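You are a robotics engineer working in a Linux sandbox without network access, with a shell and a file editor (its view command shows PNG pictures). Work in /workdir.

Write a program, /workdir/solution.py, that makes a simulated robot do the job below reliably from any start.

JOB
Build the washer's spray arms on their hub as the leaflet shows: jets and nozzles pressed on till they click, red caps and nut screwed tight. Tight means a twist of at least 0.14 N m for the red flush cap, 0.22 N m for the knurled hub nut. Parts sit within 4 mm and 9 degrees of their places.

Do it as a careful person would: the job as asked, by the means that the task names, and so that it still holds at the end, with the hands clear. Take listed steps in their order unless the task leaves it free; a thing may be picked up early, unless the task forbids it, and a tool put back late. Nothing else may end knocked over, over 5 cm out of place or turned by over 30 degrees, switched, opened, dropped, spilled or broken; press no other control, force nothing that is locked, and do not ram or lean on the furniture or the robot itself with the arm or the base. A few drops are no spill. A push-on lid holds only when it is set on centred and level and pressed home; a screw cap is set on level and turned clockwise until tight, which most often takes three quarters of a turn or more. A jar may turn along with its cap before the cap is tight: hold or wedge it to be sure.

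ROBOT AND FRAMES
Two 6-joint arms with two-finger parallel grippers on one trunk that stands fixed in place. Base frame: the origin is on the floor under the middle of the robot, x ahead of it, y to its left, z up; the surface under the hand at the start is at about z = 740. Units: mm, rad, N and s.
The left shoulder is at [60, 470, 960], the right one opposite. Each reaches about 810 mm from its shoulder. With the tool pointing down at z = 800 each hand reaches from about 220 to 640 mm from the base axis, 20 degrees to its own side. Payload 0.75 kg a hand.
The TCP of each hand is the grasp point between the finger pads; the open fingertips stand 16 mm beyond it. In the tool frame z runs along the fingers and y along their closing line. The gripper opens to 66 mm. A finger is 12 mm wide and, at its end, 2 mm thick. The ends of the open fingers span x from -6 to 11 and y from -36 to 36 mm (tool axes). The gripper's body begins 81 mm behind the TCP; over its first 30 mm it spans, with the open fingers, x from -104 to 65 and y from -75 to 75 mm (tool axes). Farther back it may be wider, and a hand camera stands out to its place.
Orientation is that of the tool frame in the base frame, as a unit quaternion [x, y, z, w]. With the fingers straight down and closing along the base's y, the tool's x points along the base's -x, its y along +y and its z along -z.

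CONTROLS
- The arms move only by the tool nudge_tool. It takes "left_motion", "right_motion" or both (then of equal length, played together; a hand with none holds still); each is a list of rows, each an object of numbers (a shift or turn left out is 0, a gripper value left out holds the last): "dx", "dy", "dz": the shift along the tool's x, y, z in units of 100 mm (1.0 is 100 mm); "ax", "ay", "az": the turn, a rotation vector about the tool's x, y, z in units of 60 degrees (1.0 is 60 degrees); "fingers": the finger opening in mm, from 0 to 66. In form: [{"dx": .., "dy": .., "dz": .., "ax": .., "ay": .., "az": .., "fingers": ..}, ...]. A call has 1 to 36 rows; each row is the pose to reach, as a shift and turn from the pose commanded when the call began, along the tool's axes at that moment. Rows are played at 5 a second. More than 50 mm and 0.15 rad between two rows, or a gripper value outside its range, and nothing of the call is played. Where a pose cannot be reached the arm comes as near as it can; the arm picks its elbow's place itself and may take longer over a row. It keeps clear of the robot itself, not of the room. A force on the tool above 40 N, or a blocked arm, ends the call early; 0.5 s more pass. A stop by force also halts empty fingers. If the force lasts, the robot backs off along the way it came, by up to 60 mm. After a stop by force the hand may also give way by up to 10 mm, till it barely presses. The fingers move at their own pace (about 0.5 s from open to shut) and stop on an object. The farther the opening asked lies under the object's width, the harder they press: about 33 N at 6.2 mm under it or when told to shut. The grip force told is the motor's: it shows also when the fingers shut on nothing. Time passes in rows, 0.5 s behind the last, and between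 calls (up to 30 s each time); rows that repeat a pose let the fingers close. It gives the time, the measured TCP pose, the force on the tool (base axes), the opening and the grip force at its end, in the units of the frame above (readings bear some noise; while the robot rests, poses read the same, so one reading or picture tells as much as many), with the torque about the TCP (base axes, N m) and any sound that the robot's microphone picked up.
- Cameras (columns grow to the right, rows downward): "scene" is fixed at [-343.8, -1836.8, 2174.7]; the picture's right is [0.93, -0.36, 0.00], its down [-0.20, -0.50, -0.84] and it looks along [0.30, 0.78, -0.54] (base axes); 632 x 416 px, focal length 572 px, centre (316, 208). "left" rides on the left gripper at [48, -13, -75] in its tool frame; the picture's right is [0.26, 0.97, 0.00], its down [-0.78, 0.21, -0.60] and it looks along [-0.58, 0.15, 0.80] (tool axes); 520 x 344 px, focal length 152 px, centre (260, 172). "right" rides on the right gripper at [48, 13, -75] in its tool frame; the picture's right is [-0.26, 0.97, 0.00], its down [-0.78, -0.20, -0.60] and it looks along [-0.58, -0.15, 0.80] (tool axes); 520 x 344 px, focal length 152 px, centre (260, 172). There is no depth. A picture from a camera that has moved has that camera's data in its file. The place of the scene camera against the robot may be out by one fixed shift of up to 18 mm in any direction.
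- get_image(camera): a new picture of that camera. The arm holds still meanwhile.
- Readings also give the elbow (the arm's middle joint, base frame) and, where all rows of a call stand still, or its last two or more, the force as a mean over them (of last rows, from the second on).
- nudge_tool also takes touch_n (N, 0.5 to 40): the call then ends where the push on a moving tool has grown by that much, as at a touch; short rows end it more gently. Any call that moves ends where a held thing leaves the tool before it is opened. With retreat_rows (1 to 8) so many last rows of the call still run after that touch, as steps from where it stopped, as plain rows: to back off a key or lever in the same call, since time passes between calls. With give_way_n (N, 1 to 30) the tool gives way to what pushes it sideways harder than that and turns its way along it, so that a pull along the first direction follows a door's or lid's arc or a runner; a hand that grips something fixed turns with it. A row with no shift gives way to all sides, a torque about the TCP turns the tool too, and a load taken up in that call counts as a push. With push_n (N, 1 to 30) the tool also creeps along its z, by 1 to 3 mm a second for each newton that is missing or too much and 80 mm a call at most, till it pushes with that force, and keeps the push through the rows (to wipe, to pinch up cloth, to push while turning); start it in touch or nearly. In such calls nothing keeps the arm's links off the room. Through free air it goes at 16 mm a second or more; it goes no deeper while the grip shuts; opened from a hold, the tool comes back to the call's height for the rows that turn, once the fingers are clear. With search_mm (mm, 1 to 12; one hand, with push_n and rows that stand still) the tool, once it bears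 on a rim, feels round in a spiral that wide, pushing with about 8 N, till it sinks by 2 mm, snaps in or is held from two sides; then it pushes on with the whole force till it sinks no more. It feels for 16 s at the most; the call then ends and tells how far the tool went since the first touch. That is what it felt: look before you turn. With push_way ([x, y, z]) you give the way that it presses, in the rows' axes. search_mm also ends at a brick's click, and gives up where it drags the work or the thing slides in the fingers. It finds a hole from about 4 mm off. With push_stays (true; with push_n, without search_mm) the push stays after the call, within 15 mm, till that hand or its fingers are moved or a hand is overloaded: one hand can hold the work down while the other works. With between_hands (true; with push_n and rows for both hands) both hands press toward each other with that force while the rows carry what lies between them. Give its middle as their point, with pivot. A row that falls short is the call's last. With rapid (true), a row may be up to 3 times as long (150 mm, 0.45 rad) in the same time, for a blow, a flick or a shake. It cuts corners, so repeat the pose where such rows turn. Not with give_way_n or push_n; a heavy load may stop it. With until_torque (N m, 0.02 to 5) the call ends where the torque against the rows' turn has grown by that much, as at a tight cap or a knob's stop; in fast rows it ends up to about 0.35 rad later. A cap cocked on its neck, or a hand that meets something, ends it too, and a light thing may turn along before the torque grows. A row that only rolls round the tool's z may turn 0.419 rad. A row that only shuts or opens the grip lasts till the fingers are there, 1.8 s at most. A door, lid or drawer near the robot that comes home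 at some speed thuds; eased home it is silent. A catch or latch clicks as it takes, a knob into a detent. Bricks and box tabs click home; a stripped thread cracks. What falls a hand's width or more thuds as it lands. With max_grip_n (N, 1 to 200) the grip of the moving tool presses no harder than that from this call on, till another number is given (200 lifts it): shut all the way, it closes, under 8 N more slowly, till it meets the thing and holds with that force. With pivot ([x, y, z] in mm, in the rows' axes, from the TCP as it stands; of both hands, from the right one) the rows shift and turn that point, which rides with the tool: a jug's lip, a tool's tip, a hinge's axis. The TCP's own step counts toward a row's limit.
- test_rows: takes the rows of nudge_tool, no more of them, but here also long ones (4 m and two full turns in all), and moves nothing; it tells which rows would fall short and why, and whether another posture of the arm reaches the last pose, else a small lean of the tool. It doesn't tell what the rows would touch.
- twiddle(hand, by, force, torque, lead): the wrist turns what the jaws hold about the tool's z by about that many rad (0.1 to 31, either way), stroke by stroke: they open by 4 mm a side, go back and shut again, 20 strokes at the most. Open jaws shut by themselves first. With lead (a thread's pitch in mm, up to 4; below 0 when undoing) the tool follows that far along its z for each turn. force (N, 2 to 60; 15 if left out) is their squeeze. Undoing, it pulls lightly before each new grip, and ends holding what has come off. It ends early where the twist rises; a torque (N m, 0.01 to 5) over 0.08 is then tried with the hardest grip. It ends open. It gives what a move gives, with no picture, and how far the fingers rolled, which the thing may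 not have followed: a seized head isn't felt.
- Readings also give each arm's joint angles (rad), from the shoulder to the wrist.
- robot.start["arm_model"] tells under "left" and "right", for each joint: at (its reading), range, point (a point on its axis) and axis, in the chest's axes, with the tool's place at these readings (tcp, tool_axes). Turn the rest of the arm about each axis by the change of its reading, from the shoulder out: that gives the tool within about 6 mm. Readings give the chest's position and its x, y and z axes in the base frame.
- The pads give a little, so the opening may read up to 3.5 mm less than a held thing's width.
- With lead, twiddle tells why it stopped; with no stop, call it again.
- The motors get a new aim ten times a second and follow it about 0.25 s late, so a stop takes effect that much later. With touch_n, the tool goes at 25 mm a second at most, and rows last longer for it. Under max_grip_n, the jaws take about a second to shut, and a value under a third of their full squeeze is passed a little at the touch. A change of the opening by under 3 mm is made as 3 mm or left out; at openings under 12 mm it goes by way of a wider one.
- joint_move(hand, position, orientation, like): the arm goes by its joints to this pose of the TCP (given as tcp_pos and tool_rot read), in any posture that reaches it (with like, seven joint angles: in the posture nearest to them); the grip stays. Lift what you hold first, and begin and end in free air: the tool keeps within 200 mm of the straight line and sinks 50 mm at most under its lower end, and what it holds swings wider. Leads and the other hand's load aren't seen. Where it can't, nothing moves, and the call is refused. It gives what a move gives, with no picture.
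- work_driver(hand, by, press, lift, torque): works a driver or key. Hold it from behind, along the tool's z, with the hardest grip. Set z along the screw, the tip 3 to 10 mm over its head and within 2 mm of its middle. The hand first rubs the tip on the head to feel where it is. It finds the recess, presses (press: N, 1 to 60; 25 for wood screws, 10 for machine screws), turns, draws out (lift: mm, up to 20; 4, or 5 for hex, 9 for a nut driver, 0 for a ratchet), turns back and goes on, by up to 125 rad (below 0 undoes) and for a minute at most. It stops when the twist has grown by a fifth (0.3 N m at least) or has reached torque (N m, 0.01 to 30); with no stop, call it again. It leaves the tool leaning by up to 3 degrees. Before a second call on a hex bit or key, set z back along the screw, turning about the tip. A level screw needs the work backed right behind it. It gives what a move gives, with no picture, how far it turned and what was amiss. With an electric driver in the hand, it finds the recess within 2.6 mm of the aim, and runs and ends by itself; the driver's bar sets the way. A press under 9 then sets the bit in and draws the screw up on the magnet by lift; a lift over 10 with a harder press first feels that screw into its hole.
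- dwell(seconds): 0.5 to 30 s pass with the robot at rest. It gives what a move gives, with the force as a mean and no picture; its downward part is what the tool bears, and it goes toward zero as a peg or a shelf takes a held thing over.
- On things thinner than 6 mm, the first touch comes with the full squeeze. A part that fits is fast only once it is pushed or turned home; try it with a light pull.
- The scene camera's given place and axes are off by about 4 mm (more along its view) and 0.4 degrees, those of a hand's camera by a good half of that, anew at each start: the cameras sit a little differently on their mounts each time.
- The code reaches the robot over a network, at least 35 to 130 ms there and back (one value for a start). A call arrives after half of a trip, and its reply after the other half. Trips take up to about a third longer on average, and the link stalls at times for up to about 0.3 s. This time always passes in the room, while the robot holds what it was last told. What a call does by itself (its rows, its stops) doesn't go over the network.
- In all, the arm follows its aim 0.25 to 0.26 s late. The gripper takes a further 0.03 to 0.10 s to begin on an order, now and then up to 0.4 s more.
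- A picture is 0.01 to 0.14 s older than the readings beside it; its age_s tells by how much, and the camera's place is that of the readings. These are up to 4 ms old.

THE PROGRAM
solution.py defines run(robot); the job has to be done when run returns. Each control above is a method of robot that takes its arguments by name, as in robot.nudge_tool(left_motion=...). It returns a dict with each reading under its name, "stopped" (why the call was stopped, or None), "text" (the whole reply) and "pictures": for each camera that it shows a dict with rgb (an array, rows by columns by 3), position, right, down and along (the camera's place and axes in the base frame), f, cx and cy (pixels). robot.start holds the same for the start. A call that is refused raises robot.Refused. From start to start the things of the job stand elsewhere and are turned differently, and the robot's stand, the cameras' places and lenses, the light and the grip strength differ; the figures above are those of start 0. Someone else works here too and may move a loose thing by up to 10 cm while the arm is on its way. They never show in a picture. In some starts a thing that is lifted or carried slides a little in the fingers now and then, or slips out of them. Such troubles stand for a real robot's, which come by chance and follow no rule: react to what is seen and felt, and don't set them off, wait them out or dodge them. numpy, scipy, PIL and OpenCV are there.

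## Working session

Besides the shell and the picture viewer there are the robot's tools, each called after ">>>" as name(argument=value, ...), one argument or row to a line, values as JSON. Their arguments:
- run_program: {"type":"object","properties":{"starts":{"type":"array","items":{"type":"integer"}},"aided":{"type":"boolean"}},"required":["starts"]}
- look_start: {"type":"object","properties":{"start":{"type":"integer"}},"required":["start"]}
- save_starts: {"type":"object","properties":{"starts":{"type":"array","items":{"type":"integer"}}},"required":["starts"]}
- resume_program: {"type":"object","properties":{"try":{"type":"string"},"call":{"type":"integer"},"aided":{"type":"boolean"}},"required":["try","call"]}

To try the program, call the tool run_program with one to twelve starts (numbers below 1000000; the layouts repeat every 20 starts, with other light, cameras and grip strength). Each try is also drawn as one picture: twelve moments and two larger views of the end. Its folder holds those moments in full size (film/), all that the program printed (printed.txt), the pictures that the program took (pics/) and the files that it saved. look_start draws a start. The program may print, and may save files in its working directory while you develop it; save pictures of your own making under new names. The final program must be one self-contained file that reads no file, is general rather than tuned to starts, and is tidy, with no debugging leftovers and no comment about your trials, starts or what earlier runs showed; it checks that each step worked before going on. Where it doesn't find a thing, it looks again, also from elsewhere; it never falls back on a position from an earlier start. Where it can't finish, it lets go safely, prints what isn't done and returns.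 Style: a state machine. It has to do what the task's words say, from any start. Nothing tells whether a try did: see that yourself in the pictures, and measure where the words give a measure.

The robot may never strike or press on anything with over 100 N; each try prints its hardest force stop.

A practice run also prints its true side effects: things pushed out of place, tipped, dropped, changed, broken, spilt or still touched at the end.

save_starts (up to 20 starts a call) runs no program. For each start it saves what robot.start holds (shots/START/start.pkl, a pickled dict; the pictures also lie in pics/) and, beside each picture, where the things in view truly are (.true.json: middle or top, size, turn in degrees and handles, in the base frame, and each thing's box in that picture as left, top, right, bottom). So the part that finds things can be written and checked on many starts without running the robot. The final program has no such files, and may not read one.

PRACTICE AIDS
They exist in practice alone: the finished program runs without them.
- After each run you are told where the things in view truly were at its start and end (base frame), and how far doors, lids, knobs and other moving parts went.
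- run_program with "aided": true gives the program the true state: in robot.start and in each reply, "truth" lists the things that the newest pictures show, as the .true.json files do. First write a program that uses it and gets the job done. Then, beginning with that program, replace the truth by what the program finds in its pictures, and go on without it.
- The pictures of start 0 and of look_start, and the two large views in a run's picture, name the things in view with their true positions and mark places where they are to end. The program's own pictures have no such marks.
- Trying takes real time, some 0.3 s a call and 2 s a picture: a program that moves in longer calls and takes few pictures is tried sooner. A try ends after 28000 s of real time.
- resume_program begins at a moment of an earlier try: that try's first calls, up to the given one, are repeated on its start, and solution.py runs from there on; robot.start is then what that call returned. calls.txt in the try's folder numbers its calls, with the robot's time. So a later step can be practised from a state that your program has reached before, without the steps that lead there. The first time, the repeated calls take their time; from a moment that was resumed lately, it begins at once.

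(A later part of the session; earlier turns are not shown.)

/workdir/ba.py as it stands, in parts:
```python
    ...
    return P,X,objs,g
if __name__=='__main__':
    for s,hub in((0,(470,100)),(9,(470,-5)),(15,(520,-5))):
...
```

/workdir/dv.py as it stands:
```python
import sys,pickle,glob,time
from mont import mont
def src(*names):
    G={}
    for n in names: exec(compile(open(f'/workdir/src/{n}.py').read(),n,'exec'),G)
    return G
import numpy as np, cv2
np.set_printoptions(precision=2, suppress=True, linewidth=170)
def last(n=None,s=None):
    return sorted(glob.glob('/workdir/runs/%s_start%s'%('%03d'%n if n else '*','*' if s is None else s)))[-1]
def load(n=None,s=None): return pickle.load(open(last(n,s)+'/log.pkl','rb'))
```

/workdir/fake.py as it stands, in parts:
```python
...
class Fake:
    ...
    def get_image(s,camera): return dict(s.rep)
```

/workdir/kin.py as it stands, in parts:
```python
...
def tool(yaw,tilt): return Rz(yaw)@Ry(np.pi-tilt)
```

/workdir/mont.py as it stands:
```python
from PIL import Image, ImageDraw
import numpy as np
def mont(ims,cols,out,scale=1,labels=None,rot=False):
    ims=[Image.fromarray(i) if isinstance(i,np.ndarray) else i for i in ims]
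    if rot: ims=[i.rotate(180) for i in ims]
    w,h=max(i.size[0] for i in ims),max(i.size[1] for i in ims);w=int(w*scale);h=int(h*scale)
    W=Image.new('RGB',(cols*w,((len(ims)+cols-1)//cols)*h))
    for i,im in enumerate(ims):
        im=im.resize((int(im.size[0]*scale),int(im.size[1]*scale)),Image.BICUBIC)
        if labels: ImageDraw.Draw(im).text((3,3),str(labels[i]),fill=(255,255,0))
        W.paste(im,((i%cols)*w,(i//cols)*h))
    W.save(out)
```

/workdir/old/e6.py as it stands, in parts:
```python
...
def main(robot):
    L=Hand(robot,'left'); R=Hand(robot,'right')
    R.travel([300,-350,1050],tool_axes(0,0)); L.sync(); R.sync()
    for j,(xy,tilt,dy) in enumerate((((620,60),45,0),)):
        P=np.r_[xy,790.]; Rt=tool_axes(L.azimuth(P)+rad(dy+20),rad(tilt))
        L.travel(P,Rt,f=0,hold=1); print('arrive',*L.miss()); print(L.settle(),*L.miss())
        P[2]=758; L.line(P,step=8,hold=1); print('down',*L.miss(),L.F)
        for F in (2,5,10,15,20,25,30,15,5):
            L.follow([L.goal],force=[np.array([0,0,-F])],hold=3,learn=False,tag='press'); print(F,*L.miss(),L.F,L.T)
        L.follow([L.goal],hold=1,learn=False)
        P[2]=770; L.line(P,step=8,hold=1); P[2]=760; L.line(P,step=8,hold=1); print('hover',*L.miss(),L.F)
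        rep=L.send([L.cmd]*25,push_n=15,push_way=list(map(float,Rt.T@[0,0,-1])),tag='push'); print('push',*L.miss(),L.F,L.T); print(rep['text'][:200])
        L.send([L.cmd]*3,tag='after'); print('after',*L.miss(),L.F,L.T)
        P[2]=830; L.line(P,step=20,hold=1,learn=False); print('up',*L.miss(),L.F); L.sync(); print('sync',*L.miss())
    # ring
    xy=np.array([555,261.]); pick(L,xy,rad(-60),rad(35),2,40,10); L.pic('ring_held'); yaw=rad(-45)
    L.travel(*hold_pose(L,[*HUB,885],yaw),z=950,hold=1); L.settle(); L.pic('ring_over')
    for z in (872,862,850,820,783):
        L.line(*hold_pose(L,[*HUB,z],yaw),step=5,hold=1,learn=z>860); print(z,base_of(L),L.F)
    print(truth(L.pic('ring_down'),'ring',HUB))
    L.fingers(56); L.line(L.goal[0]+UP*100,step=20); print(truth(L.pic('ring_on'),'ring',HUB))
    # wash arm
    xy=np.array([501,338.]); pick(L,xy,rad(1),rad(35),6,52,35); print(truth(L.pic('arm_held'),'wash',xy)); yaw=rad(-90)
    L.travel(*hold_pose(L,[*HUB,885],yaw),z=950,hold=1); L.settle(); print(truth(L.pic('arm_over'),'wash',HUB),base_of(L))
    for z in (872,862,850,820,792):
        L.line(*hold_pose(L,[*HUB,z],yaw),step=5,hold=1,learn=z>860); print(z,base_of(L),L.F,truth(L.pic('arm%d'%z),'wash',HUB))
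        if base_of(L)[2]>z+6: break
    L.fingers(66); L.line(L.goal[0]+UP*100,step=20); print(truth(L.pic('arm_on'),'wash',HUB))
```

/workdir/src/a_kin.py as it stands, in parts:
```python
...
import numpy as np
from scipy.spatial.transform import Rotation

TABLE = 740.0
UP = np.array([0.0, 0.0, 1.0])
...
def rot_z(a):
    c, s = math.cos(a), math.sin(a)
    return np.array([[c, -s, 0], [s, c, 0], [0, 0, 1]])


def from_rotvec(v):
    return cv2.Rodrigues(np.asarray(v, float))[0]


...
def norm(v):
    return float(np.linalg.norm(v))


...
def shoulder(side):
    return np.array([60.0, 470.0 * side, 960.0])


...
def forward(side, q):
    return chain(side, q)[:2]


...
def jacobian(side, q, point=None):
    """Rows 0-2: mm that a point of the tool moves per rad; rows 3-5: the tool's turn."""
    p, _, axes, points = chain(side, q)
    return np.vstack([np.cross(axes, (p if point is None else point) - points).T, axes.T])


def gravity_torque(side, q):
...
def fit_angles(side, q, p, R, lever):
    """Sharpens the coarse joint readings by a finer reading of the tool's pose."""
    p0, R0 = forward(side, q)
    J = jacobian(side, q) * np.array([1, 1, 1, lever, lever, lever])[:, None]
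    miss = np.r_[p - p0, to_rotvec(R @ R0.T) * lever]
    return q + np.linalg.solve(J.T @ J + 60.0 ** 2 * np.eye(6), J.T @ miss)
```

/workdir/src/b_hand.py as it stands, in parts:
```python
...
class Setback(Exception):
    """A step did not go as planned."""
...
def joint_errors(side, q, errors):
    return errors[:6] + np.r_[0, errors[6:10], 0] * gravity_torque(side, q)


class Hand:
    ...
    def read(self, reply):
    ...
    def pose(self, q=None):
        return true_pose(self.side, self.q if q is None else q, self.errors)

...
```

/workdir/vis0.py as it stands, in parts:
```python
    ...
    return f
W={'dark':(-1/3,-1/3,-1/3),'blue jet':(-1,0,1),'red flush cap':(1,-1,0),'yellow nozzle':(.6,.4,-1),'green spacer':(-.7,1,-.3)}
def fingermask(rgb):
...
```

View /workdir/v/a.png

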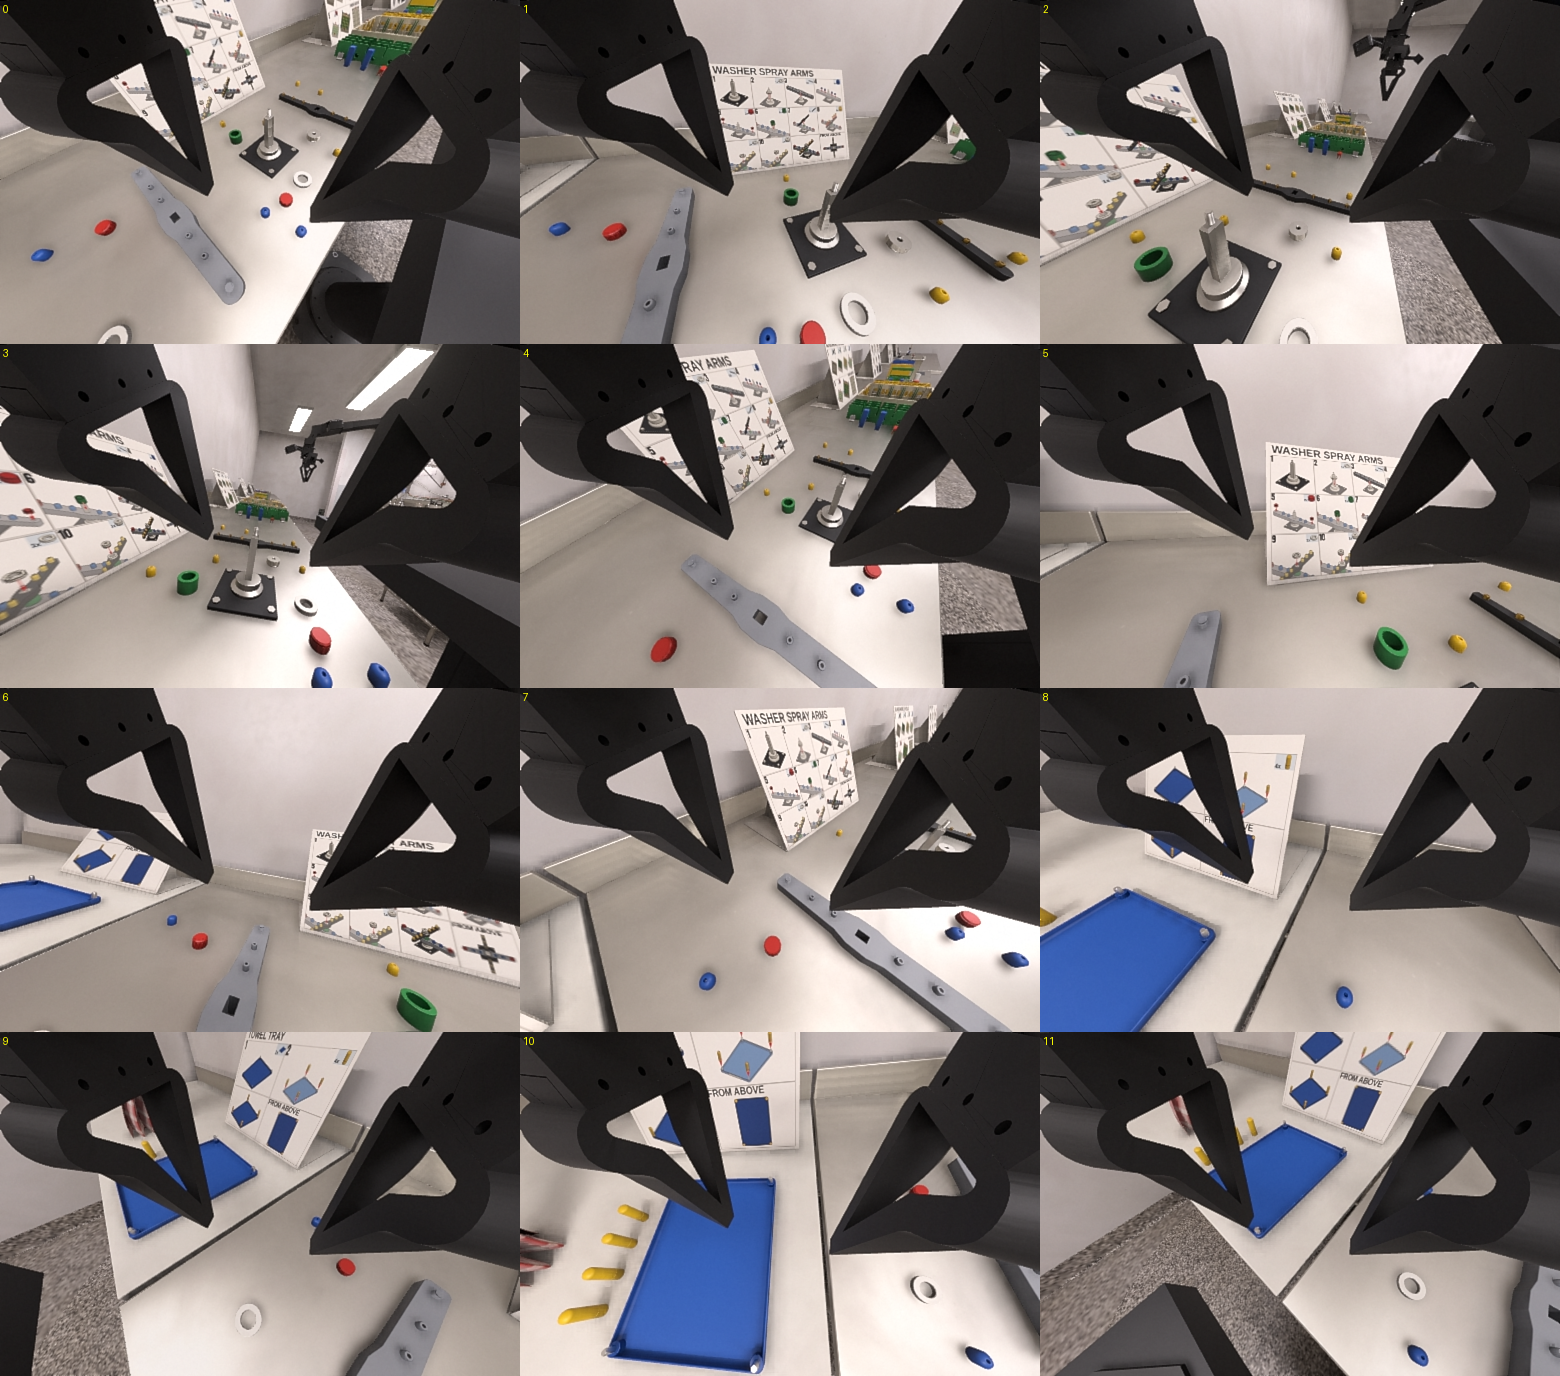

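```bash
cd /workdir && python3 - <<'E'
from dv import *
import pickle
def old(n): return pickle.load(open(last(n,0)+'/log.pkl','rb'))[1]
ims=[];lab=[]
for n in (8,9,10,11,12,13,14,15,16,17,18,19):
    try: P=old(n)
    except Exception as e: print(n,e); continue
    print(n,list(P)[:24])
E
```

```text
8 ['g0', 'g1', 'g2']
9 ['ring_held', 'ring_over', 'ring_down', 'ring_on', 'arm_held', 'arm_over', 'arm872', 'arm862', 'arm850', 'arm820', 'arm792', 'arm_on']
10 []
11 ['jet_over0', 'jet_press0_6', 'jet_press0_26', 'jet_on0', 'jet_over1', 'jet_press1_6', 'jet_press1_26', 'jet_on1', 'jet_over2', 'jet_press2_6', 'jet_press2_26', 'jet_on2', 'jet_over3', 'jet_press3_6', 'jet_press3_26', 'jet_on3']
12 ['pull', 'press0', 'on0', 'press1', 'on1', 'press2', 'on2']
13 ['cap_over', 'cap_down', 'cap0', 'cap1', 'cap2', 'cap3', 'cap4', 'cap5', 'cap6', 'cap7', 'cap8', 'cap_on']
14 ['c0', 'c1', 'c2', 'c3', 'c4', 'cap_on']
15 ['a', 'cw1', 'cw2', 'cw3', 'cw4', 'cw5', 'cw6', 'cw7', 'cw8', 'x', 'b', 'T0.15', 'T0.25', 'T0.35', 'c', 'ccw1', 'ccw2', 'ccw3', 'ccw4', 'ccw5', 'ccw6', 'ccw7', 'ccw8']
16 ['spacer_on', 'relay', 'rinse_on', 'x', 'noz_over0', 'noz_press0', 'noz_on0', 'noz_over1', 'noz_press1', 'noz_on1', 'ring_on']
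17 []
18 ['noz_over0', 'noz_down0', 'noz_press0', 'noz_on0', 'noz_over1', 'noz_down1', 'noz_press1', 'noz_on1', 'noz_over2', 'noz_down2', 'noz_press2', 'noz_on2']
19 ['over', 'down', 'n0', 'n1', 'n2', 'n3', 'n4', 'n5', 'n6', 'n7', 'n8', 'n9', 'n10', 'n11', 'n12', 'n13', 'n14', 'n15', 'on']
```

```bash
cd /workdir && python3 - <<'E'
from dv import *
def old(n): return pickle.load(open(last(n,0)+'/log.pkl','rb'))[1]
sel=[(9,'ring_held'),(9,'ring_over'),(9,'arm_over'),(9,'arm_on'),(11,'jet_over0'),(11,'jet_over2'),(13,'cap_over'),(16,'rinse_on'),(18,'noz_over0'),(18,'noz_over1'),(19,'over'),(19,'on')]
ims=[old(n)[k]['rgb'][0:260,110:410] for n,k in sel]
mont(ims,4,'v/a.png',1.4,[k for n,k in sel],rot=True)
E
```

```text
(no output)
```

View /workdir/v/a.png

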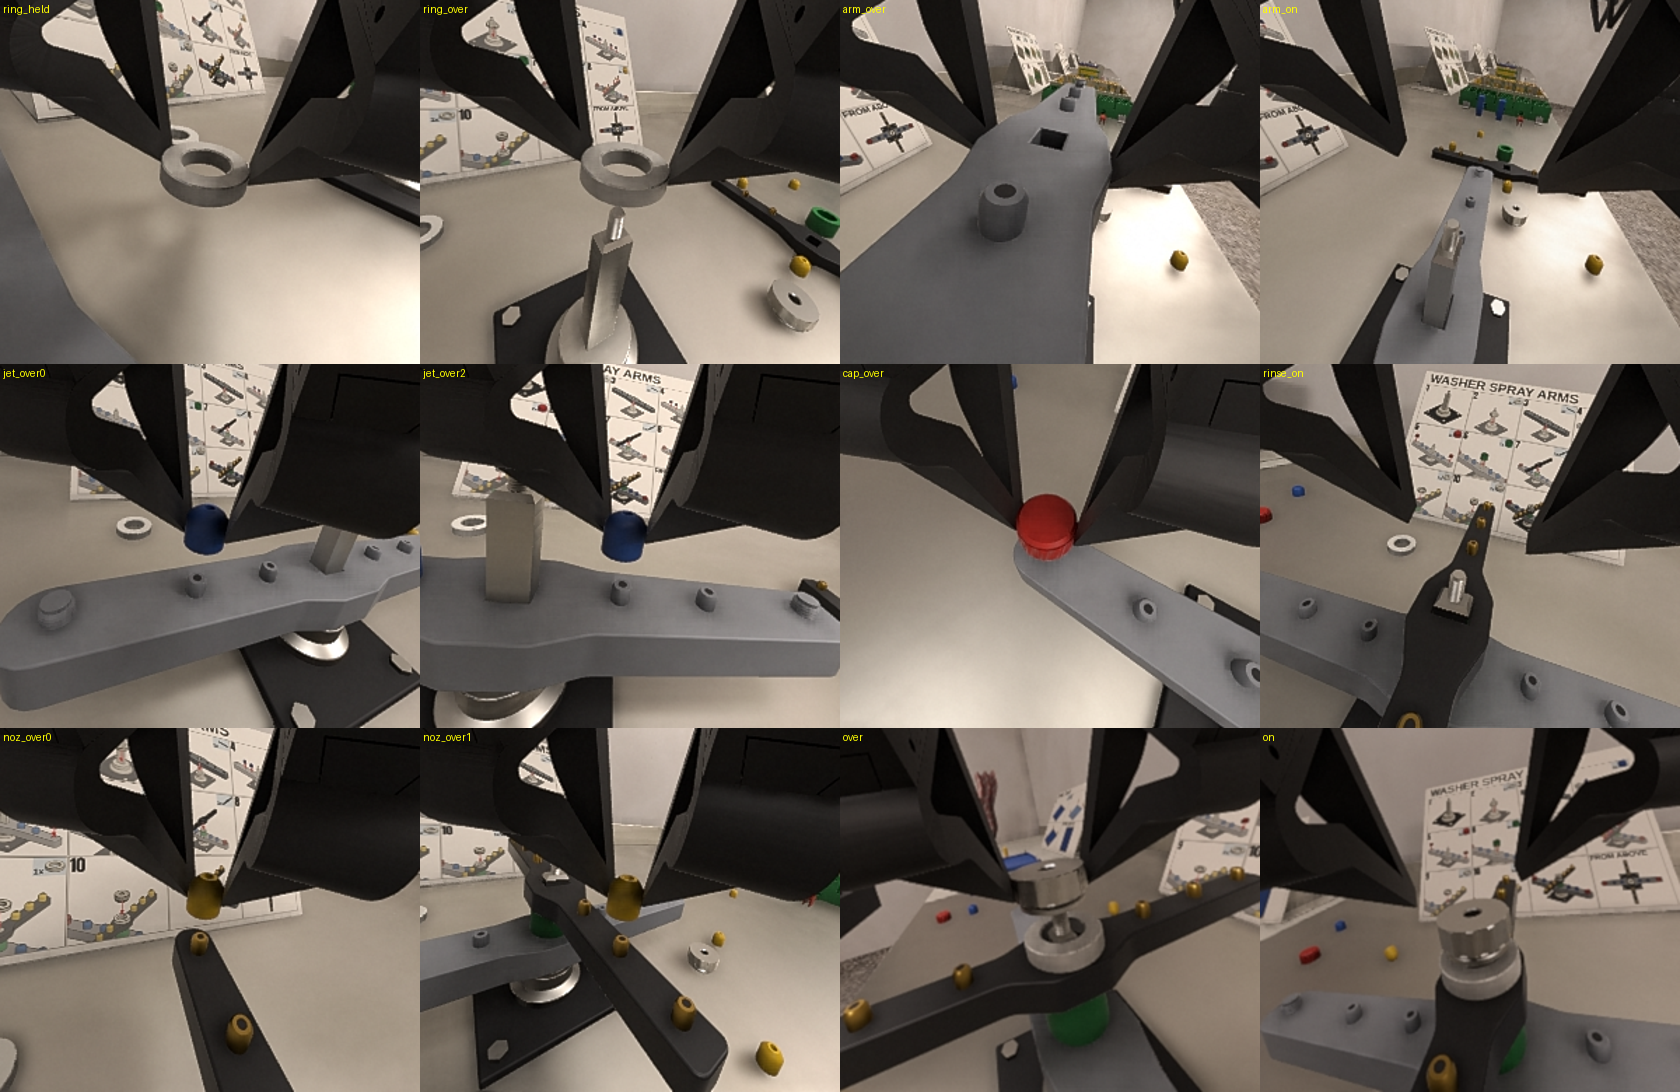

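```bash
cd /workdir && python3 - <<'E'
from dv import *
G=src('a_kin')
for s in range(10):
    L,N=load(21,s)
    for cam in('left','right'):
        P=[L[0][2]['pictures'][cam]]+[r['pictures'][cam] for n,k,r in L if n=='get_image' and k['camera']==cam]
        out=[];fg=[]
        for p in P:
            v,u=np.mgrid[0:130:2,0:520:2]; d=np.stack([(u-260)/152.4,(v-172)/152.4,u*0+1],-1)@np.array([p['right'],p['down'],p['along']]); X=p['position']+d*((740-p['position'][2])/d[...,2:])
            ok=(X[...,0]>320)&(X[...,0]<680)&(abs(X[...,1])<400); c=p['rgb'][0:130:2,0:520:2][ok].astype(float)
            if len(c)<100: out.append([0,0,0]); continue
            c2=c[c.max(1)<240]; out.append([np.percentile(c[:,1],25),np.median(c2[:,0]/c2[:,1])*100,np.median(c2[:,2]/c2[:,1])*100]); fg.append(np.median(p['rgb'][300:340,100:160,1]))
        out=np.array(out).astype(int); print(s,cam[0],*out.T[0],'|',*out.T[1][:8],'|',*out.T[2][:8],'|',*np.int32(fg[:8]))
E
```

```text
0 l 117 114 104 147 152 113 125 105 134 121 159 125 122 0 | 108 107 108 108 108 107 109 108 | -9223372036854775808 90 90 90 -9223372036854775808 91 88 89 | 159 111 184 96 129 139 210 192
0 r 108 143 93 102 104 141 107 118 104 127 125 92 115 0 | 111 111 111 111 112 110 111 111 | 89 90 89 88 88 90 88 88 | 14 12 10 10 18 14 11 11
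1 l 120 97 93 128 112 99 105 96 112 117 119 114 126 0 | 104 104 104 104 104 103 105 105 | 93 91 92 92 92 92 91 90 | 158 92 167 37 102 111 182 173
1 r 98 144 98 98 102 149 105 132 128 133 129 112 119 0 | 108 -9223372036854775808 -9223372036854775808 -9223372036854775808 -9223372036854775808 -9223372036854775808 109 -9223372036854775808 | -9223372036854775808 -9223372036854775808 -9223372036854775808 -9223372036854775808 -9223372036854775808 -9223372036854775808 88 -9223372036854775808 | 18 14 16 16 40 15 18 19
2 l 111 110 103 113 122 122 108 94 111 154 125 112 110 0 | 105 107 106 106 106 106 107 107 | 90 88 89 88 88 89 88 87 | 146 87 167 74 95 126 177 151
2 r 102 146 93 127 95 157 99 111 131 142 127 90 115 0 | 104 103 103 104 105 103 104 104 | 88 89 89 87 87 90 88 88 | 20 14 15 19 31 18 16 19
3 l 130 128 105 80 126 121 116 103 134 126 124 140 123 0 | 105 107 105 105 105 104 106 107 | 88 86 88 88 86 88 86 85 | 184 120 172 97 118 150 191 177
3 r 113 155 105 113 103 167 107 129 137 149 156 93 122 0 | 110 108 109 109 -9223372036854775808 108 109 109 | 83 84 -9223372036854775808 82 -9223372036854775808 85 83 83 | 20 15 16 17 37 17 17 22
4 l 115 107 87 92 132 106 110 98 121 110 109 118 106 0 | 110 112 110 110 110 110 111 111 | 90 88 90 90 91 91 89 88 | 129 77 144 29 100 81 179 167
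4 r 73 138 103 92 97 128 101 117 127 125 122 110 113 0 | 109 109 109 110 110 109 110 110 | 90 90 90 88 88 90 89 -9223372036854775808 | 17 15 17 14 29 15 18 21
5 l 134 151 130 131 162 147 149 143 171 182 148 163 133 0 | 106 107 107 107 107 107 107 108 | 95 94 95 94 94 94 94 93 | 192 114 195 99 148 126 232 220
5 r 149 187 139 136 125 183 128 156 186 195 174 157 159 0 | 104 104 104 104 105 104 105 104 | 97 97 97 96 96 97 96 97 | 34 26 27 28 64 25 26 34
6 l 135 124 108 140 155 112 110 101 139 165 138 135 131 0 | 104 106 104 105 104 104 105 106 | 91 91 91 90 90 91 90 90 | 141 98 174 61 108 109 192 176
6 r 99 160 112 83 86 144 103 112 126 130 135 109 128 0 | 102 101 102 102 103 101 102 102 | 92 92 92 91 92 92 91 91 | 18 15 17 14 36 12 17 19
7 l 133 89 88 124 111 105 116 92 102 124 118 100 102 0 | 110 111 110 110 110 110 111 111 | 93 91 92 91 92 92 -9223372036854775808 91 | 124 65 132 71 87 96 171 156
7 r 105 142 110 106 110 126 82 121 130 104 122 114 122 0 | 106 106 106 107 107 106 107 -9223372036854775808 | 92 93 -9223372036854775808 91 91 -9223372036854775808 -9223372036854775808 -9223372036854775808 | 19 11 13 16 33 10 17 18
8 l 166 139 141 125 133 151 117 116 167 147 156 185 159 0 | 105 106 106 105 105 105 106 106 | 90 88 88 89 89 88 -9223372036854775808 87 | 168 75 191 32 99 82 176 189
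8 r 135 217 147 179 137 181 134 165 172 184 183 167 172 0 | 106 105 106 106 106 105 106 106 | 89 90 90 89 89 91 89 90 | 27 26 25 31 53 21 27 29
9 l 172 116 119 127 159 145 128 123 145 185 149 151 145 0 | 110 112 111 111 110 111 111 111 | 91 89 90 90 91 90 90 89 | 174 104 199 87 118 141 232 218
9 r 98 180 113 103 116 164 116 138 142 158 155 89 106 0 | -9223372036854775808 -9223372036854775808 -9223372036854775808 -9223372036854775808 -9223372036854775808 -9223372036854775808 -9223372036854775808 -9223372036854775808 | -9223372036854775808 -9223372036854775808 -9223372036854775808 -9223372036854775808 -9223372036854775808 -9223372036854775808 -9223372036854775808 -9223372036854775808 | 21 18 21 17 39 16 21 23<stdin>:12: RuntimeWarning: divide by zero encountered in divide
<stdin>:12: RuntimeWarning: invalid value encountered in divide
<stdin>:13: RuntimeWarning: invalid value encountered in cast
```

```bash
cd /workdir && cat > src/c_parts.py <<'E'


# ---------------------------------------------------------------- the parts (mm)

def circle(radius, x=0.0, y=0.0):
    a = np.linspace(0, 2 * math.pi, max(24, int(5 * radius)), endpoint=False)
    return np.c_[x + radius * np.cos(a), y + radius * np.sin(a)]


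def outline(quarter):
    """Closed anticlockwise line, a point each mm, from its first quarter."""
    quarter = np.array(quarter, float)
    half = np.vstack([quarter, quarter[::-1] * [-1, 1]])
    corners = np.vstack([half, -half, half[:1]])
    run = np.r_[0, np.cumsum(np.linalg.norm(np.diff(corners, axis=0), axis=1))]
    at = np.arange(0, run[-1] - 0.5, 1.0)
    return np.c_[np.interp(at, run, corners[:, 0]), np.interp(at, run, corners[:, 1])]


def lathe(profile, x=0.0, z=0.0):
    return np.vstack([np.c_[c, np.full(len(c), z + h)] for r, h in profile for c in [circle(r, x)]])


# How the inside of an edge differs from its outside, as weights of red, green and blue.
DARK, BLUISH, ANY = (-0.33, -0.33, -0.33), (-3.0, 0.0, 3.0), None
BLUE, RED, YELLOW, GREEN = (-1.0, 0.0, 1.0), (1.0, -1.0, 0.0), (0.6, 0.4, -1.0), (-0.7, 1.0, -0.3)


class Body:
    """A convex piece, seen by its silhouette."""

    def __init__(self, points, colour):
        self.points, self.colour = points, colour

    def edges(self, view, p, R):
        points = self.points @ R.T + p
        pixels, depth = view.project(points)
        if depth.min() < 15:
            return np.zeros((0, 3)), np.zeros((0, 2))
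        ring = cv2.convexHull(pixels.astype("f4"), returnPoints=False)[:, 0]
        ring = np.r_[ring, ring[0]]
        run = np.r_[0, np.cumsum(np.linalg.norm(np.diff(pixels[ring], axis=0), axis=1))]
        at = np.arange(1.0, run[-1], 2.0)
        side = np.searchsorted(run, at) - 1
        along = (pixels[ring[side + 1]] - pixels[ring[side]]) / np.diff(run)[side, None]
        return np.array([np.interp(at, run, c) for c in points[ring].T]).T, along[:, ::-1] * [1, -1]


class Wall:
    """An upright wall along a line: its foot shows where it faces the camera, else its top."""

    def __init__(self, line, foot, top, colour):
        self.line, self.foot, self.top, self.colour = line, foot, top, colour
        along = np.roll(line, -1, 0) - np.roll(line, 1, 0)
        self.along = np.c_[along / np.linalg.norm(along, axis=1)[:, None], np.zeros(len(line))]
        self.outward = np.cross(self.along, UP)

    def edges(self, view, p, R):
        eye = R.T @ (view.position - p)
        facing = ((eye[:2] - self.line) * self.outward[:, :2]).sum(1) > 0
        points = np.c_[self.line, np.where(facing, self.foot, self.top)] @ R.T + p
        pixels, depth = view.project(points)
        along = view.project(points + self.along @ R.T)[0] - pixels
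        length = np.linalg.norm(along, axis=1) + 1e-6
        spaced = np.diff(np.cumsum(length.clip(0, 2.5)) // 2.5, prepend=0) > 0
        keep = spaced & (depth > 15) & (eye[2] > self.top + 3)
        return points[keep], (along[:, ::-1] * [-1, 1] / length[:, None])[keep]


class Kind:
    """What is known of one sort of part. Its frame is at the middle of its underside."""

    def __init__(self, name, length, width, height, pieces, grip_height=3.5, colour=None):
        self.name, self.length, self.width, self.height = name, length, width, height
        self.pieces, self.grip_height, self.colour = pieces, grip_height, colour
        self.long = length > width


def coloured(name, profile, colour, grip_height=3.5):
    width = 2 * max(r for r, _ in profile)
    return Kind(name, width, width, profile[-1][1], [Body(lathe(profile), colour)], grip_height, colour)


WASH_LINE = outline([(172, 0), (172, 7), (167, 14), (158, 17), (38, 20), (16, 26), (0, 26)])
RINSE_LINE = outline([(146, 0), (146, 4), (140, 9.5), (34, 10.5), (12, 21), (0, 21)])
JET_PEGS, CAP_STUDS, NOZZLE_PEGS = (95, -95, 50, -50), (152, -152), (130, 90, 50, -50, -90, -130)

PLATE = Kind("hub", 110, 110, 30, [Wall(outline([(55, 0), (55, 55), (0, 55)]), 0, 6, DARK)])
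JET = coloured("blue jet", [(9.4, 0), (9.4, 12), (7.3, 15.5), (3.5, 18)], BLUE)
NOZZLE = coloured("yellow nozzle", [(7.8, 0), (7.8, 11.5), (4, 17)], YELLOW)
CAP = coloured("red cap", [(14, 0), (14, 15), (13, 16)], RED)
SPACER = coloured("green spacer", [(17, 0), (17, 26)], GREEN, 8)
RING = Kind("white ring", 40, 40, 9, [Wall(circle(20), 0, 9, ANY), Wall(circle(11.5), 9, 9, ANY)], 2)
NUT = Kind("hub nut", 36, 36, 17, [Wall(circle(18), 0, 17, ANY), Wall(circle(4), 17, 17, DARK)])
WASH_ARM = Kind("wash arm", 344, 52, 33, [
    Wall(WASH_LINE, 0, 24, BLUISH), Wall(outline([(9.8, 0), (9.8, 6.8), (0, 6.8)]), 24, 24, ANY),
    *[Wall(circle(2.5, x), 33, 33, DARK) for x in JET_PEGS]], 6)
RINSE_ARM = Kind("rinse arm", 292, 42, 24, [
    Wall(RINSE_LINE, 0, 16, DARK), *[Body(lathe([(4, 16), (4, 23), (3, 24)], x), YELLOW) for x in NOZZLE_PEGS]], 3)


class Thing:
    """One part, and where it is thought to be."""

    def __init__(self, kind, p, yaw=0.0):
        self.kind, self.p, self.R = kind, np.array(p, float), rot_z(yaw)
        self.match = 0.0

    @property
    def yaw(self):
        return math.atan2(self.R[1, 0], self.R[0, 0])
E
cat > src/d_view.py <<'E'


# ---------------------------------------------------------------- pictures

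# A finger in the tool frame, y counted from its inner face: convex lumps, and edges with the span used.
FINGER_LUMPS = ([(8.6, 2.4, 16), (8.6, 0, 16), (-1, 0, 16), (21, 28, -44), (21, 0, -44), (-26, 5, -55), (-26, 28, -55)],
                [(x, y, z) for x, z in ((19, -38), (26, -45), (29, -52), (24, -62), (-20, -62)) for y in (0, 26)])
FINGER_EDGES = (((8.6, 2.45, 16), (15.94, 18.15, -20), 0.1, 0.8), ((6, 0, 16), (-0.88, 0, 16), 0.25, 0.75),
                ((-0.88, 0, 16), (-21.17, 5.64, -40), 0.05, 0.8))


class Camera:
    """The camera on a hand."""

    def __init__(self, hand):
        self.hand = hand
        picture = hand.robot.start["pictures"][hand.name]
        p, R = forward(hand.side, hand.q)
        self.mount, self.mount_axes = R.T @ (picture["position"] - p), R.T @ self.axes(picture)
        self.mount_error = np.zeros(3)
        self.white = np.full(3, 140.0)

    @staticmethod
    def axes(picture):
        left, _, right = np.linalg.svd(np.array([picture[k] for k in ("right", "down", "along")], float).T)
        return left @ right

    def shoot(self):
        return View(self, self.hand.robot.get_image(camera=self.hand.name)["pictures"][self.hand.name])

    def learn_white(self, views):
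        """Takes the table's colour as neutral."""
        xs, ys = np.arange(320, 660, 8.0), np.arange(-400, 400, 8.0)
        colours = np.vstack([image[seen > 0] for view in views for image, seen in [view.ground(TABLE, xs, ys)]])
        colours = colours[colours.max(1) * self.white.max() < 245]
        self.white = self.white * np.median(colours / (colours[:, 1:2] + 0.01), 0) * np.median(colours[:, 1])

    def learn_mount(self, views):
        """Finds from the fingers' edges how the camera truly sits against them."""
        for reach in (12, 8, 5, 3, 2):
            rows, misses = [], []
            for view in views:
                view.place()
                for sign, (a, b, begin, end) in itertools.product((1, -1), FINGER_EDGES):
                    points = view.on_finger(np.linspace(a, b, 2), sign)
                    ends, inside = view.project(points)[0], view.project(view.on_finger([(0, 3, -5)], sign))[0][0]
                    normal = (ends[1] - ends[0])[::-1] * [1, -1] / norm(ends[1] - ends[0])
                    normal *= np.sign(normal @ (ends[0] - inside))
                    count = max(3, int(norm(ends[1] - ends[0]) * (end - begin) / 4))
                    points = points[0] + np.linspace(begin, end, count)[:, None] * (points[1] - points[0])
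                    normals = np.tile(normal, (count, 1))
                    offset, contrast = view.strongest(points, normals, DARK, reach)
                    rows.append((-view.gradient(points, normals) @ view.tool[1])[contrast > 0.12])
                    misses.append(offset[contrast > 0.12])
            J, miss = np.vstack(rows), np.concatenate(misses)
            step = np.zeros(3)
            for _ in range(8):
                weight = 1 / (1 + ((miss - J @ step) / (reach / 4)) ** 2)
                step = np.linalg.solve(J.T @ (J * weight[:, None]) + np.eye(3), J.T @ (weight * miss))
            self.mount_error += step


class View:
    """One picture, with the place that it was taken from."""

    def __init__(self, camera, picture):
        self.camera, self.hand, self.opening = camera, camera.hand, camera.hand.opening
        R = camera.axes(picture) @ camera.mount_axes.T
        self.q = fit_angles(self.hand.side, self.hand.q, picture["position"] - R @ camera.mount, R, 300)
        self.focal, self.centre = float(picture["f"]), np.array([picture["cx"], picture["cy"]], float)
        self.rgb = cv2.GaussianBlur(picture["rgb"].astype("f4"), (0, 0), 0.6)
        self.wobble = np.zeros(6)
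        self.place()
        self.mask_fingers()

    def place(self):
        """Puts the camera where the arm's known errors and this picture's own wobble say."""
        self.tool = p, R = self.hand.pose(self.q)
        R = R @ from_rotvec(self.hand.errors[15:])
        self.position = p + R @ (self.camera.mount + self.camera.mount_error) + self.wobble[:3]
        self.axes = from_rotvec(self.wobble[3:]) @ R @ self.camera.mount_axes

    def by_errors(self):
        """How the camera shifts and turns with each of the arm's errors."""
        side, (p, R), foot = self.hand.side, self.tool, shoulder(self.hand.side)
        bent = self.q + joint_errors(side, self.q, self.hand.errors)
        joints = jacobian(side, bent, self.position - self.hand.errors[10:13])
        flat = np.eye(3)[:2]
        return np.hstack([joints, joints[:, 1:5] * gravity_torque(side, self.q)[1:5], np.eye(6)[:, :3],
                          np.hstack([np.cross(flat, self.position - foot), flat]).T,
                          np.hstack([np.cross(R.T, self.position - p), R.T]).T])

    def on_finger(self, points, sign):
        points = (np.array(points, float) + [0, self.opening / 2, 0]) * [1, sign, 1]
        return points @ self.tool[1].T + self.tool[0]

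    def mask_fingers(self):
        self.hidden = np.zeros(self.rgb.shape[:2], "u1")
        self.hidden[int(self.centre[1] + 0.5 * self.focal):] = 1
        for sign, lump in itertools.product((1, -1), FINGER_LUMPS):
            self.mask(self.on_finger(lump, sign))
        self.hidden[:2] = self.hidden[:, :2] = self.hidden[:, -2:] = 1

    def mask(self, points):
        hull = cv2.convexHull(self.project(points)[0].astype("i4"))
        cv2.fillConvexPoly(self.hidden, hull, 1)
        cv2.polylines(self.hidden, [hull], True, 1, 7)

    def project(self, points):
        local = (points - self.position) @ self.axes
        return local[..., :2] / np.maximum(local[..., 2:], 1.0) * self.focal + self.centre, local[..., 2]

    def at_height(self, pixel, z):
        ray = self.axes @ np.r_[(pixel - self.centre) / self.focal, 1]
        return self.position + ray * (z - self.position[2]) / min(ray[2], -1e-3)

    def shows(self, points):
        pixels, depth = self.project(points)
        column, row = np.clip(pixels, 0, np.array(self.hidden.shape[::-1]) - 1).astype(int).T
        return (self.hidden[row, column].T == 0) & (depth > 15)

    def sample(self, pixels):
        pixels = (pixels - 0.5).astype("f4")
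        colours = cv2.remap(self.rgb, pixels[..., 0], pixels[..., 1], cv2.INTER_LINEAR, borderMode=cv2.BORDER_REPLICATE)
        return colours / self.camera.white.astype("f4")

    def ground(self, z, xs, ys):
        """The picture laid flat on a level plane (rows along y), and its pixels per mm there."""
        points = np.stack(np.broadcast_arrays(xs[None], ys[:, None], z), -1)
        pixels, depth = self.project(points)
        sharpness = self.focal * np.sqrt(max(self.position[2] - z, 0) / np.maximum(depth, 15) ** 3)
        steep = self.position[2] - z > 0.4 * np.linalg.norm(points - self.position, axis=-1)
        return self.sample(pixels), sharpness * steep * self.shows(points)

    def gradient(self, points, normals):
        """Pixels that edge points move along their normals for each mm of shift."""
        local = (points - self.position) @ self.axes
        sideways = -(normals * local[:, :2]).sum(1) / local[:, 2]
        return np.c_[normals, sideways] * self.focal / local[:, 2:] @ self.axes.T

    def contrasts(self, points, normals, colour, reach):
        """Contrast across each edge point, at offsets of half a pixel out to reach."""
        steps = np.arange(-math.ceil(2 * reach) - 3, math.ceil(2 * reach) + 4) / 2
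        across = self.project(points)[0][:, None] + steps[:, None] * normals[:, None]
        along = normals[:, None, ::-1] * [1, -1]
        profile = (self.sample(across - along) + self.sample(across) + self.sample(across + along)) / 3
        change = profile[:, :-4] - profile[:, 4:]
        if colour is ANY:
            return steps[2:-2], np.linalg.norm(change, axis=2) / 1.7
        return steps[2:-2], change @ np.array(colour, "f4")

    def strongest(self, points, normals, colour, reach):
        """Offset and contrast of the likeliest edge near each edge point."""
        steps, contrast = self.contrasts(points, normals, colour, reach)
        before, middle, after = contrast[:, :-2], contrast[:, 1:-1], contrast[:, 2:]
        peaks = np.where((middle >= before) & (middle >= after), middle, 0)
        best = np.arange(len(points)), np.argmax(peaks * np.exp(-0.5 * (steps[1:-1] / reach) ** 2), 1)
        bend = np.minimum(before - 2 * middle + after, -1e-6)[best]
        return steps[1:-1][best[1]] + np.clip(0.25 * (before - after)[best] / bend, -0.5, 0.5), peaks[best]

    def edges(self, thing):
        """The visible edge points of a thing, piece by piece."""
        for piece in thing.kind.pieces:
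            points, normals = piece.edges(self, thing.p, thing.R)
            visible = self.shows(points) & (np.linalg.norm(points - self.position, axis=1) < 480)
            if visible.sum() >= 3:
                yield points[visible], normals[visible], piece.colour

    def spots(self, kind, z):
        """Middles of the patches that have a part's colour and size, at its height over z."""
        r, g, b = (self.rgb / self.camera.white.astype("f4")).transpose(2, 0, 1)
        total = r + g + b + 0.2
        coloured_as = {JET: (b - r > 0.16 * total) & (b > 1.25 * g), CAP: (r - g > 0.22 * total) & (g < 1.5 * b + 0.1),
                       NOZZLE: (g - b > 0.14 * total) & (r - g < 0.2 * total) & (r > 0.95 * g),
                       SPACER: (g - r > 0.12 * total) & (g > 1.15 * b)}[kind]
        _, _, sizes, middles = cv2.connectedComponentsWithStats(coloured_as.astype("u1"))
        found = []
        for size, middle in zip(sizes[1:], middles[1:]):
            p = self.at_height(middle + 0.5, z + kind.height / 2) - UP * kind.height / 2
            if size[4] < 10 or norm(p - self.position) > 520 or self.position[2] - z < 0.25 * norm(p - self.position):
                continue
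            points = kind.pieces[0].points + p
            area = cv2.contourArea(cv2.convexHull(self.project(points)[0].astype("f4")))
            if 0.5 * area < size[4] < 1.6 * area and self.shows(points).mean() > 0.85:
                found.append(p)
        return found


# ---------------------------------------------------------------- fitting shapes to pictures

ERROR_SPREAD = np.r_[[0.012] * 3, [0.035] * 3, 0.001, 0.001, 0.006, 0.006, [5.0] * 3, [0.004] * 2, [0.004] * 3]
FAINTEST_EDGE = 0.05


def spread(level, height, yaw=1e-5, tilt=1e-5):
    """Covariance of a shift (mm) and a turn (rad)."""
    return np.diag(np.array([level, level, height, tilt, tilt, yaw]) ** 2.0)


WOBBLE = spread(0.5, 0.5, 0.003, 0.003)


def adjust(views, things, reaches, doubts, wobbles=None, hands=()):
    """Moves things, and corrects the hands given, till the drawn edges lie on the seen ones.
    doubts and wobbles are the prior covariances of the things and of the views."""
    priors = [np.diag(ERROR_SPREAD ** 2)] * len(hands) + list(doubts) + list(wobbles or [WOBBLE] * len(views))
    information = block_diag(*map(np.linalg.inv, priors))
    ends = np.cumsum([len(prior) for prior in priors])
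    slot = dict(zip([*hands, *things, *views], np.split(np.arange(ends[-1]), ends[:-1])))
    x = np.concatenate([hand.errors for hand in hands] + [np.zeros(6 * len(things))] + [v.wobble for v in views])
    for reach in reaches:
        blocks, tally = [], {thing: np.zeros(2) for thing in things}
        for view in views:
            view.place()
            by_errors = view.by_errors() if view.hand in hands else None
            for thing in things:
                pieces = [(points, normals, *view.strongest(points, normals, colour, reach))
                          for points, normals, colour in view.edges(thing)]
                if not pieces:
                    continue
                points, normals, offset, contrast = map(np.concatenate, zip(*pieces))
                tally[thing] += ((contrast > FAINTEST_EDGE) & (abs(offset) < 1.2)).sum(), len(offset)
                g = view.gradient(points, normals)
                by_view = -np.hstack([g, np.cross(points - view.position, g)])
                J, columns = [g, np.cross(points - thing.p, g), by_view], [slot[thing], slot[view]]
                if by_errors is not None:
                    J, columns = J + [by_view @ by_errors], columns + [slot[view.hand]]
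                weight = (contrast > FAINTEST_EDGE) / (0.5 ** 2 + (0.05 / (contrast + 1e-6)) ** 2)
                blocks.append((np.hstack(J), np.concatenate(columns), offset, weight))
        step = np.zeros(len(x))
        for scale in (reach, reach / 2, reach / 3):
            H, b = information.copy(), -information @ x
            for J, columns, offset, weight in blocks:
                weighted = J.T * weight / (1 + ((offset - J @ step[columns]) / scale) ** 2) ** 2
                H[np.ix_(columns, columns)] += weighted @ J
                b[columns] += weighted @ offset
            step = np.linalg.solve(H, b)
        x += step
        for hand in hands:
            hand.errors = x[slot[hand]]
        for thing in things:
            thing.p, thing.R = thing.p + step[slot[thing][:3]], from_rotvec(step[slot[thing][3:]]) @ thing.R
            thing.match = tally[thing][0] / max(tally[thing][1], 12)
        for view in views:
            view.wobble = x[slot[view]]
            view.place()


def snap(views, thing, distance, turn=0.0):
    """Shifts and turns a thing to where its edges have most contrast, trying all of a small range."""
    shifts = np.linspace(-distance, distance, 2 * min(int(distance / 0.7), 12) + 1)
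    turns = np.linspace(-turn, turn, 2 * min(int(turn / 0.006), 16) + 1)
    tries = np.array(list(itertools.product(shifts, shifts, turns)))
    score = -0.2 * np.linalg.norm(tries / [distance, distance, turn + 1e-9], axis=1)
    for view in views:
        for points, normals, colour in view.edges(thing):
            g = view.gradient(points, normals)
            offsets = np.c_[g[:, :2], np.cross(points - thing.p, g)[:, 2]] @ tries.T
            steps, contrast = view.contrasts(points, normals, colour, min(abs(offsets).max() + 1, 60))
            index = np.clip(np.round((offsets - steps[0]) * 2).astype(int), 0, len(steps) - 1)
            score += np.take_along_axis(np.tanh(contrast / 0.2), index, 1).sum(0)
    x, y, yaw = tries[np.argmax(score)]
    thing.p, thing.R = thing.p + [x, y, 0], rot_z(yaw) @ thing.R
E
sed -i '1i import itertools' src/a_kin.py; sed -i 's/^from scipy.spatial.transform import Rotation/from scipy.linalg import block_diag\nfrom scipy.spatial.transform import Rotation/' src/a_kin.py
cat > src/e_survey.py <<'E'


# ---------------------------------------------------------------- finding things

def find_plate(view):
    """Where one picture puts the hub's black plate: a dark square on a light ground."""
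    xs, ys = np.arange(280, 700, 3.0), np.arange(-400, 400, 3.0)
    image, sharpness = view.ground(TABLE + 5, xs, ys)
    seen = (sharpness > 0.2).astype("f4")
    dark = (image.mean(2) < 0.45) * seen
    x, y = np.meshgrid(*[np.arange(-78, 79, 3.0)] * 2)
    square = np.maximum(abs(x), abs(y))
    shares, covers = [], []
    for zone in ((square < 51) & (np.hypot(x, y) > 40), square > 63):
        dark_part, cover = (cv2.filter2D(a, -1, zone.astype("f4") / zone.sum(), borderType=cv2.BORDER_CONSTANT)
                            for a in (dark, seen))
        shares.append(dark_part / (cover + 0.03))
        covers.append(cover)
    score = (shares[0] - 1.5 * shares[1]) * (np.minimum(*covers) > 0.6)
    row, column = np.unravel_index(np.argmax(score), score.shape)
    return np.array([xs[column], ys[row], TABLE]) if score[row, column] > 0.45 else None


def clusters(points, radius):
    """Middles of the groups among points, with their counts, the fullest first."""
    points, groups = np.array(points).reshape(-1, 3), []
    while len(points):
        near = np.linalg.norm(points[:, None] - points, axis=2) < radius
        group = near[np.argmax(near.sum(1))]
        groups.append((np.median(points[group], 0), group.sum()))
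        points = points[~group]
    return groups


def on_bench(p, hub):
    return -235 < p[0] - hub.p[0] < 290 and abs(p[1] - hub.p[1]) < 560 and not (
        p[0] - hub.p[0] > 255 and abs(p[1] - hub.p[1]) < 260)


def calibrate(hands, views):
    """Works out both arms' errors and the hub's place from pictures of the hub and the coloured parts."""
    sightings = {view: p for view in views for p in [find_plate(view)] if p is not None}
    if not sightings:
        raise Setback("the hub was not found")
    hub = Thing(PLATE, clusters(list(sightings.values()), 45)[0][0])
    close = [view for view, p in sightings.items() if norm(p - hub.p) < 60]
    if min(sum(view.hand is hand for view in close) for hand in hands) < 3:
        raise Setback("the hub was seen too seldom")
    loose = spread(20, 10, 0.04, 0.03)
    for view in close:
        view.wobble = np.r_[hub.p - sightings[view], 0, 0, 0]
        adjust([view], [hub], (6, 5, 4, 3, 2), [spread(1e-3, 1e-3)], [loose])
    for slack in (0.1, 0.01, 0.001):
        adjust(close, [hub], (4, 3), [spread(20, 1e-3, 0.03)], [WOBBLE + loose * slack] * len(close), hands)
    for view in views:
        view.place()
    for radius, reaches in ((20, (5, 4, 3)), (8, (3, 2, 2, 1.5))):
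        parts = [Thing(kind, p) for kind in (JET, NOZZLE, CAP, SPACER)
                 for p, count in clusters([p for view in views for p in view.spots(kind, TABLE)], radius)
                 if count > 1 and on_bench(p, hub)]
        adjust(views, [hub] + parts, reaches, [spread(20, 1e-3, 0.03)] + [spread(10, 1e-3)] * len(parts), None, hands)
    return hub, parts
E
cat > tv.py <<'E'
from dv import *
class R0: pass
def setup(G,n,s):
    L,N=load(n,s); r=R0(); r.start=L[0][2]
    H={k:G['Hand'](r,k) for k in('left','right')}; C={k:G['Camera'](H[k]) for k in H}; V=[]; T={}
    for name,kw,rep in L[1:]:
        if name=='get_image':
            k=kw['camera']; V.append(G['View'](C[k],rep['pictures'][k])); V[-1].raw=rep['pictures'][k]['rgb']; V[-1].truth=rep.get('truth')
            for t in rep.get('truth',[]): T[(t['name'],tuple(t['centre']))]=t
        elif isinstance(rep,dict):
            for h in H.values(): h.read(rep)
    for k in C:
        v=[x for x in V if x.camera is C[k]][:13]; C[k].learn_white(v); C[k].learn_mount(v[:6])
        for x in V: x.place(); x.mask_fingers()
    return H,C,V,list(T.values())
def draw(v,things,sc=2,mask=False):
    im=cv2.resize(v.raw,None,fx=sc,fy=sc,interpolation=cv2.INTER_CUBIC)
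    if mask: m=cv2.resize(v.hidden,None,fx=sc,fy=sc,interpolation=cv2.INTER_NEAREST); im[m>0,2]+=50
    for t in things:
        for X,n,c in v.edges(t):
            for u,d in zip(v.project(X)[0]*sc,n): cv2.circle(im,tuple(np.int32(u*16-8)),6,(255,0,255),-1,cv2.LINE_AA,4)
    return im
def near(T,t):
    key={'red cap':'red flush cap','white ring':'white thrust ring','hub nut':'knurled hub nut','wash arm':'grey wash arm','rinse arm':'black rinse arm'}.get(t.kind.name,t.kind.name)
    c=[x for x in T if x['name']==key]
    return min(c,key=lambda x:np.linalg.norm(np.array(x['centre'][:2])-t.p[:2])) if c else None
def rigid(A,B):
    a,b=A.mean(0),B.mean(0); A0,B0=A-a,B-b; th=np.arctan2((A0[:,0]*B0[:,1]-A0[:,1]*B0[:,0]).sum(),(A0*B0).sum()); R=np.array([[np.cos(th),-np.sin(th)],[np.sin(th),np.cos(th)]])
    return (lambda X:(X-a)@R.T+b),th
if __name__=='__main__':
    G=src('a_kin','b_hand','c_parts','d_view','e_survey')
    for s in map(int,sys.argv[2:]):
        t0=time.time(); H,C,V,T=setup(G,int(sys.argv[1]),s); t1=time.time()
        hub,parts=G['calibrate'](list(H.values()),V)
        A=np.array([t.p[:2] for t in parts]); B=np.array([near(T,t)['centre'][:2] for t in parts]); ok=np.linalg.norm(A-B,axis=1)<25; f,th=rigid(A[ok],B[ok]); e=np.linalg.norm(f(A)-B,axis=1)
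        print(s,'t %.1f %.1f'%(t1-t0,time.time()-t1),'hub',f(hub.p[:2]),'%.2f'%np.degrees(hub.yaw+th),'m %.2f'%hub.match,'n',len(parts),'err',np.round(e,1),'shift',(A-B)[ok].mean(0),'wob',np.std([v.wobble for v in V],0)*[1,1,1,1e3,1e3,1e3])
        if len(sys.argv)==3:
            for k in H: print(np.degrees(H[k].errors[:6]),H[k].errors[6:10]*1e3,H[k].errors[10:13],H[k].errors[13:]*1e3,C[k].mount_error,C[k].white)
            mont([draw(v,[hub]+parts,2,True)[:520] for v in V[:4]+V[13:17]],2,'v/a.png',0.8,rot=True)
E
python3 tv.py 21 0
```

```text
0 t 0.2 1.5 hub [470.01  99.32] -0.01 m 0.94 n 13 err [5.8 3.  6.1 4.2 5.8 3.5 1.6 8.5 3.6 2.2 4.1 2.8 5.2] shift [6.84 2.22] wob [0.22 0.23 0.23 1.73 1.79 1.23]
[-0.45  0.71 -0.64  1.   -1.02  2.22] [-0.56 -0.73 -2.79 -4.22] [0.11 4.58 6.96] [ 1.16  7.55  3.26  3.92 -0.38] [-2.   -0.03 -1.66] [155.7  143.45 128.47]
[-0.27  0.85 -0.67  1.44 -2.04 -1.39] [-0.02 -0.79  0.5  -8.81] [-1.13 -5.51 10.69] [-2.63  6.82  4.59  2.61 -0.35] [ 4.6   0.63 -4.84] [131.89 118.03 105.03]
```

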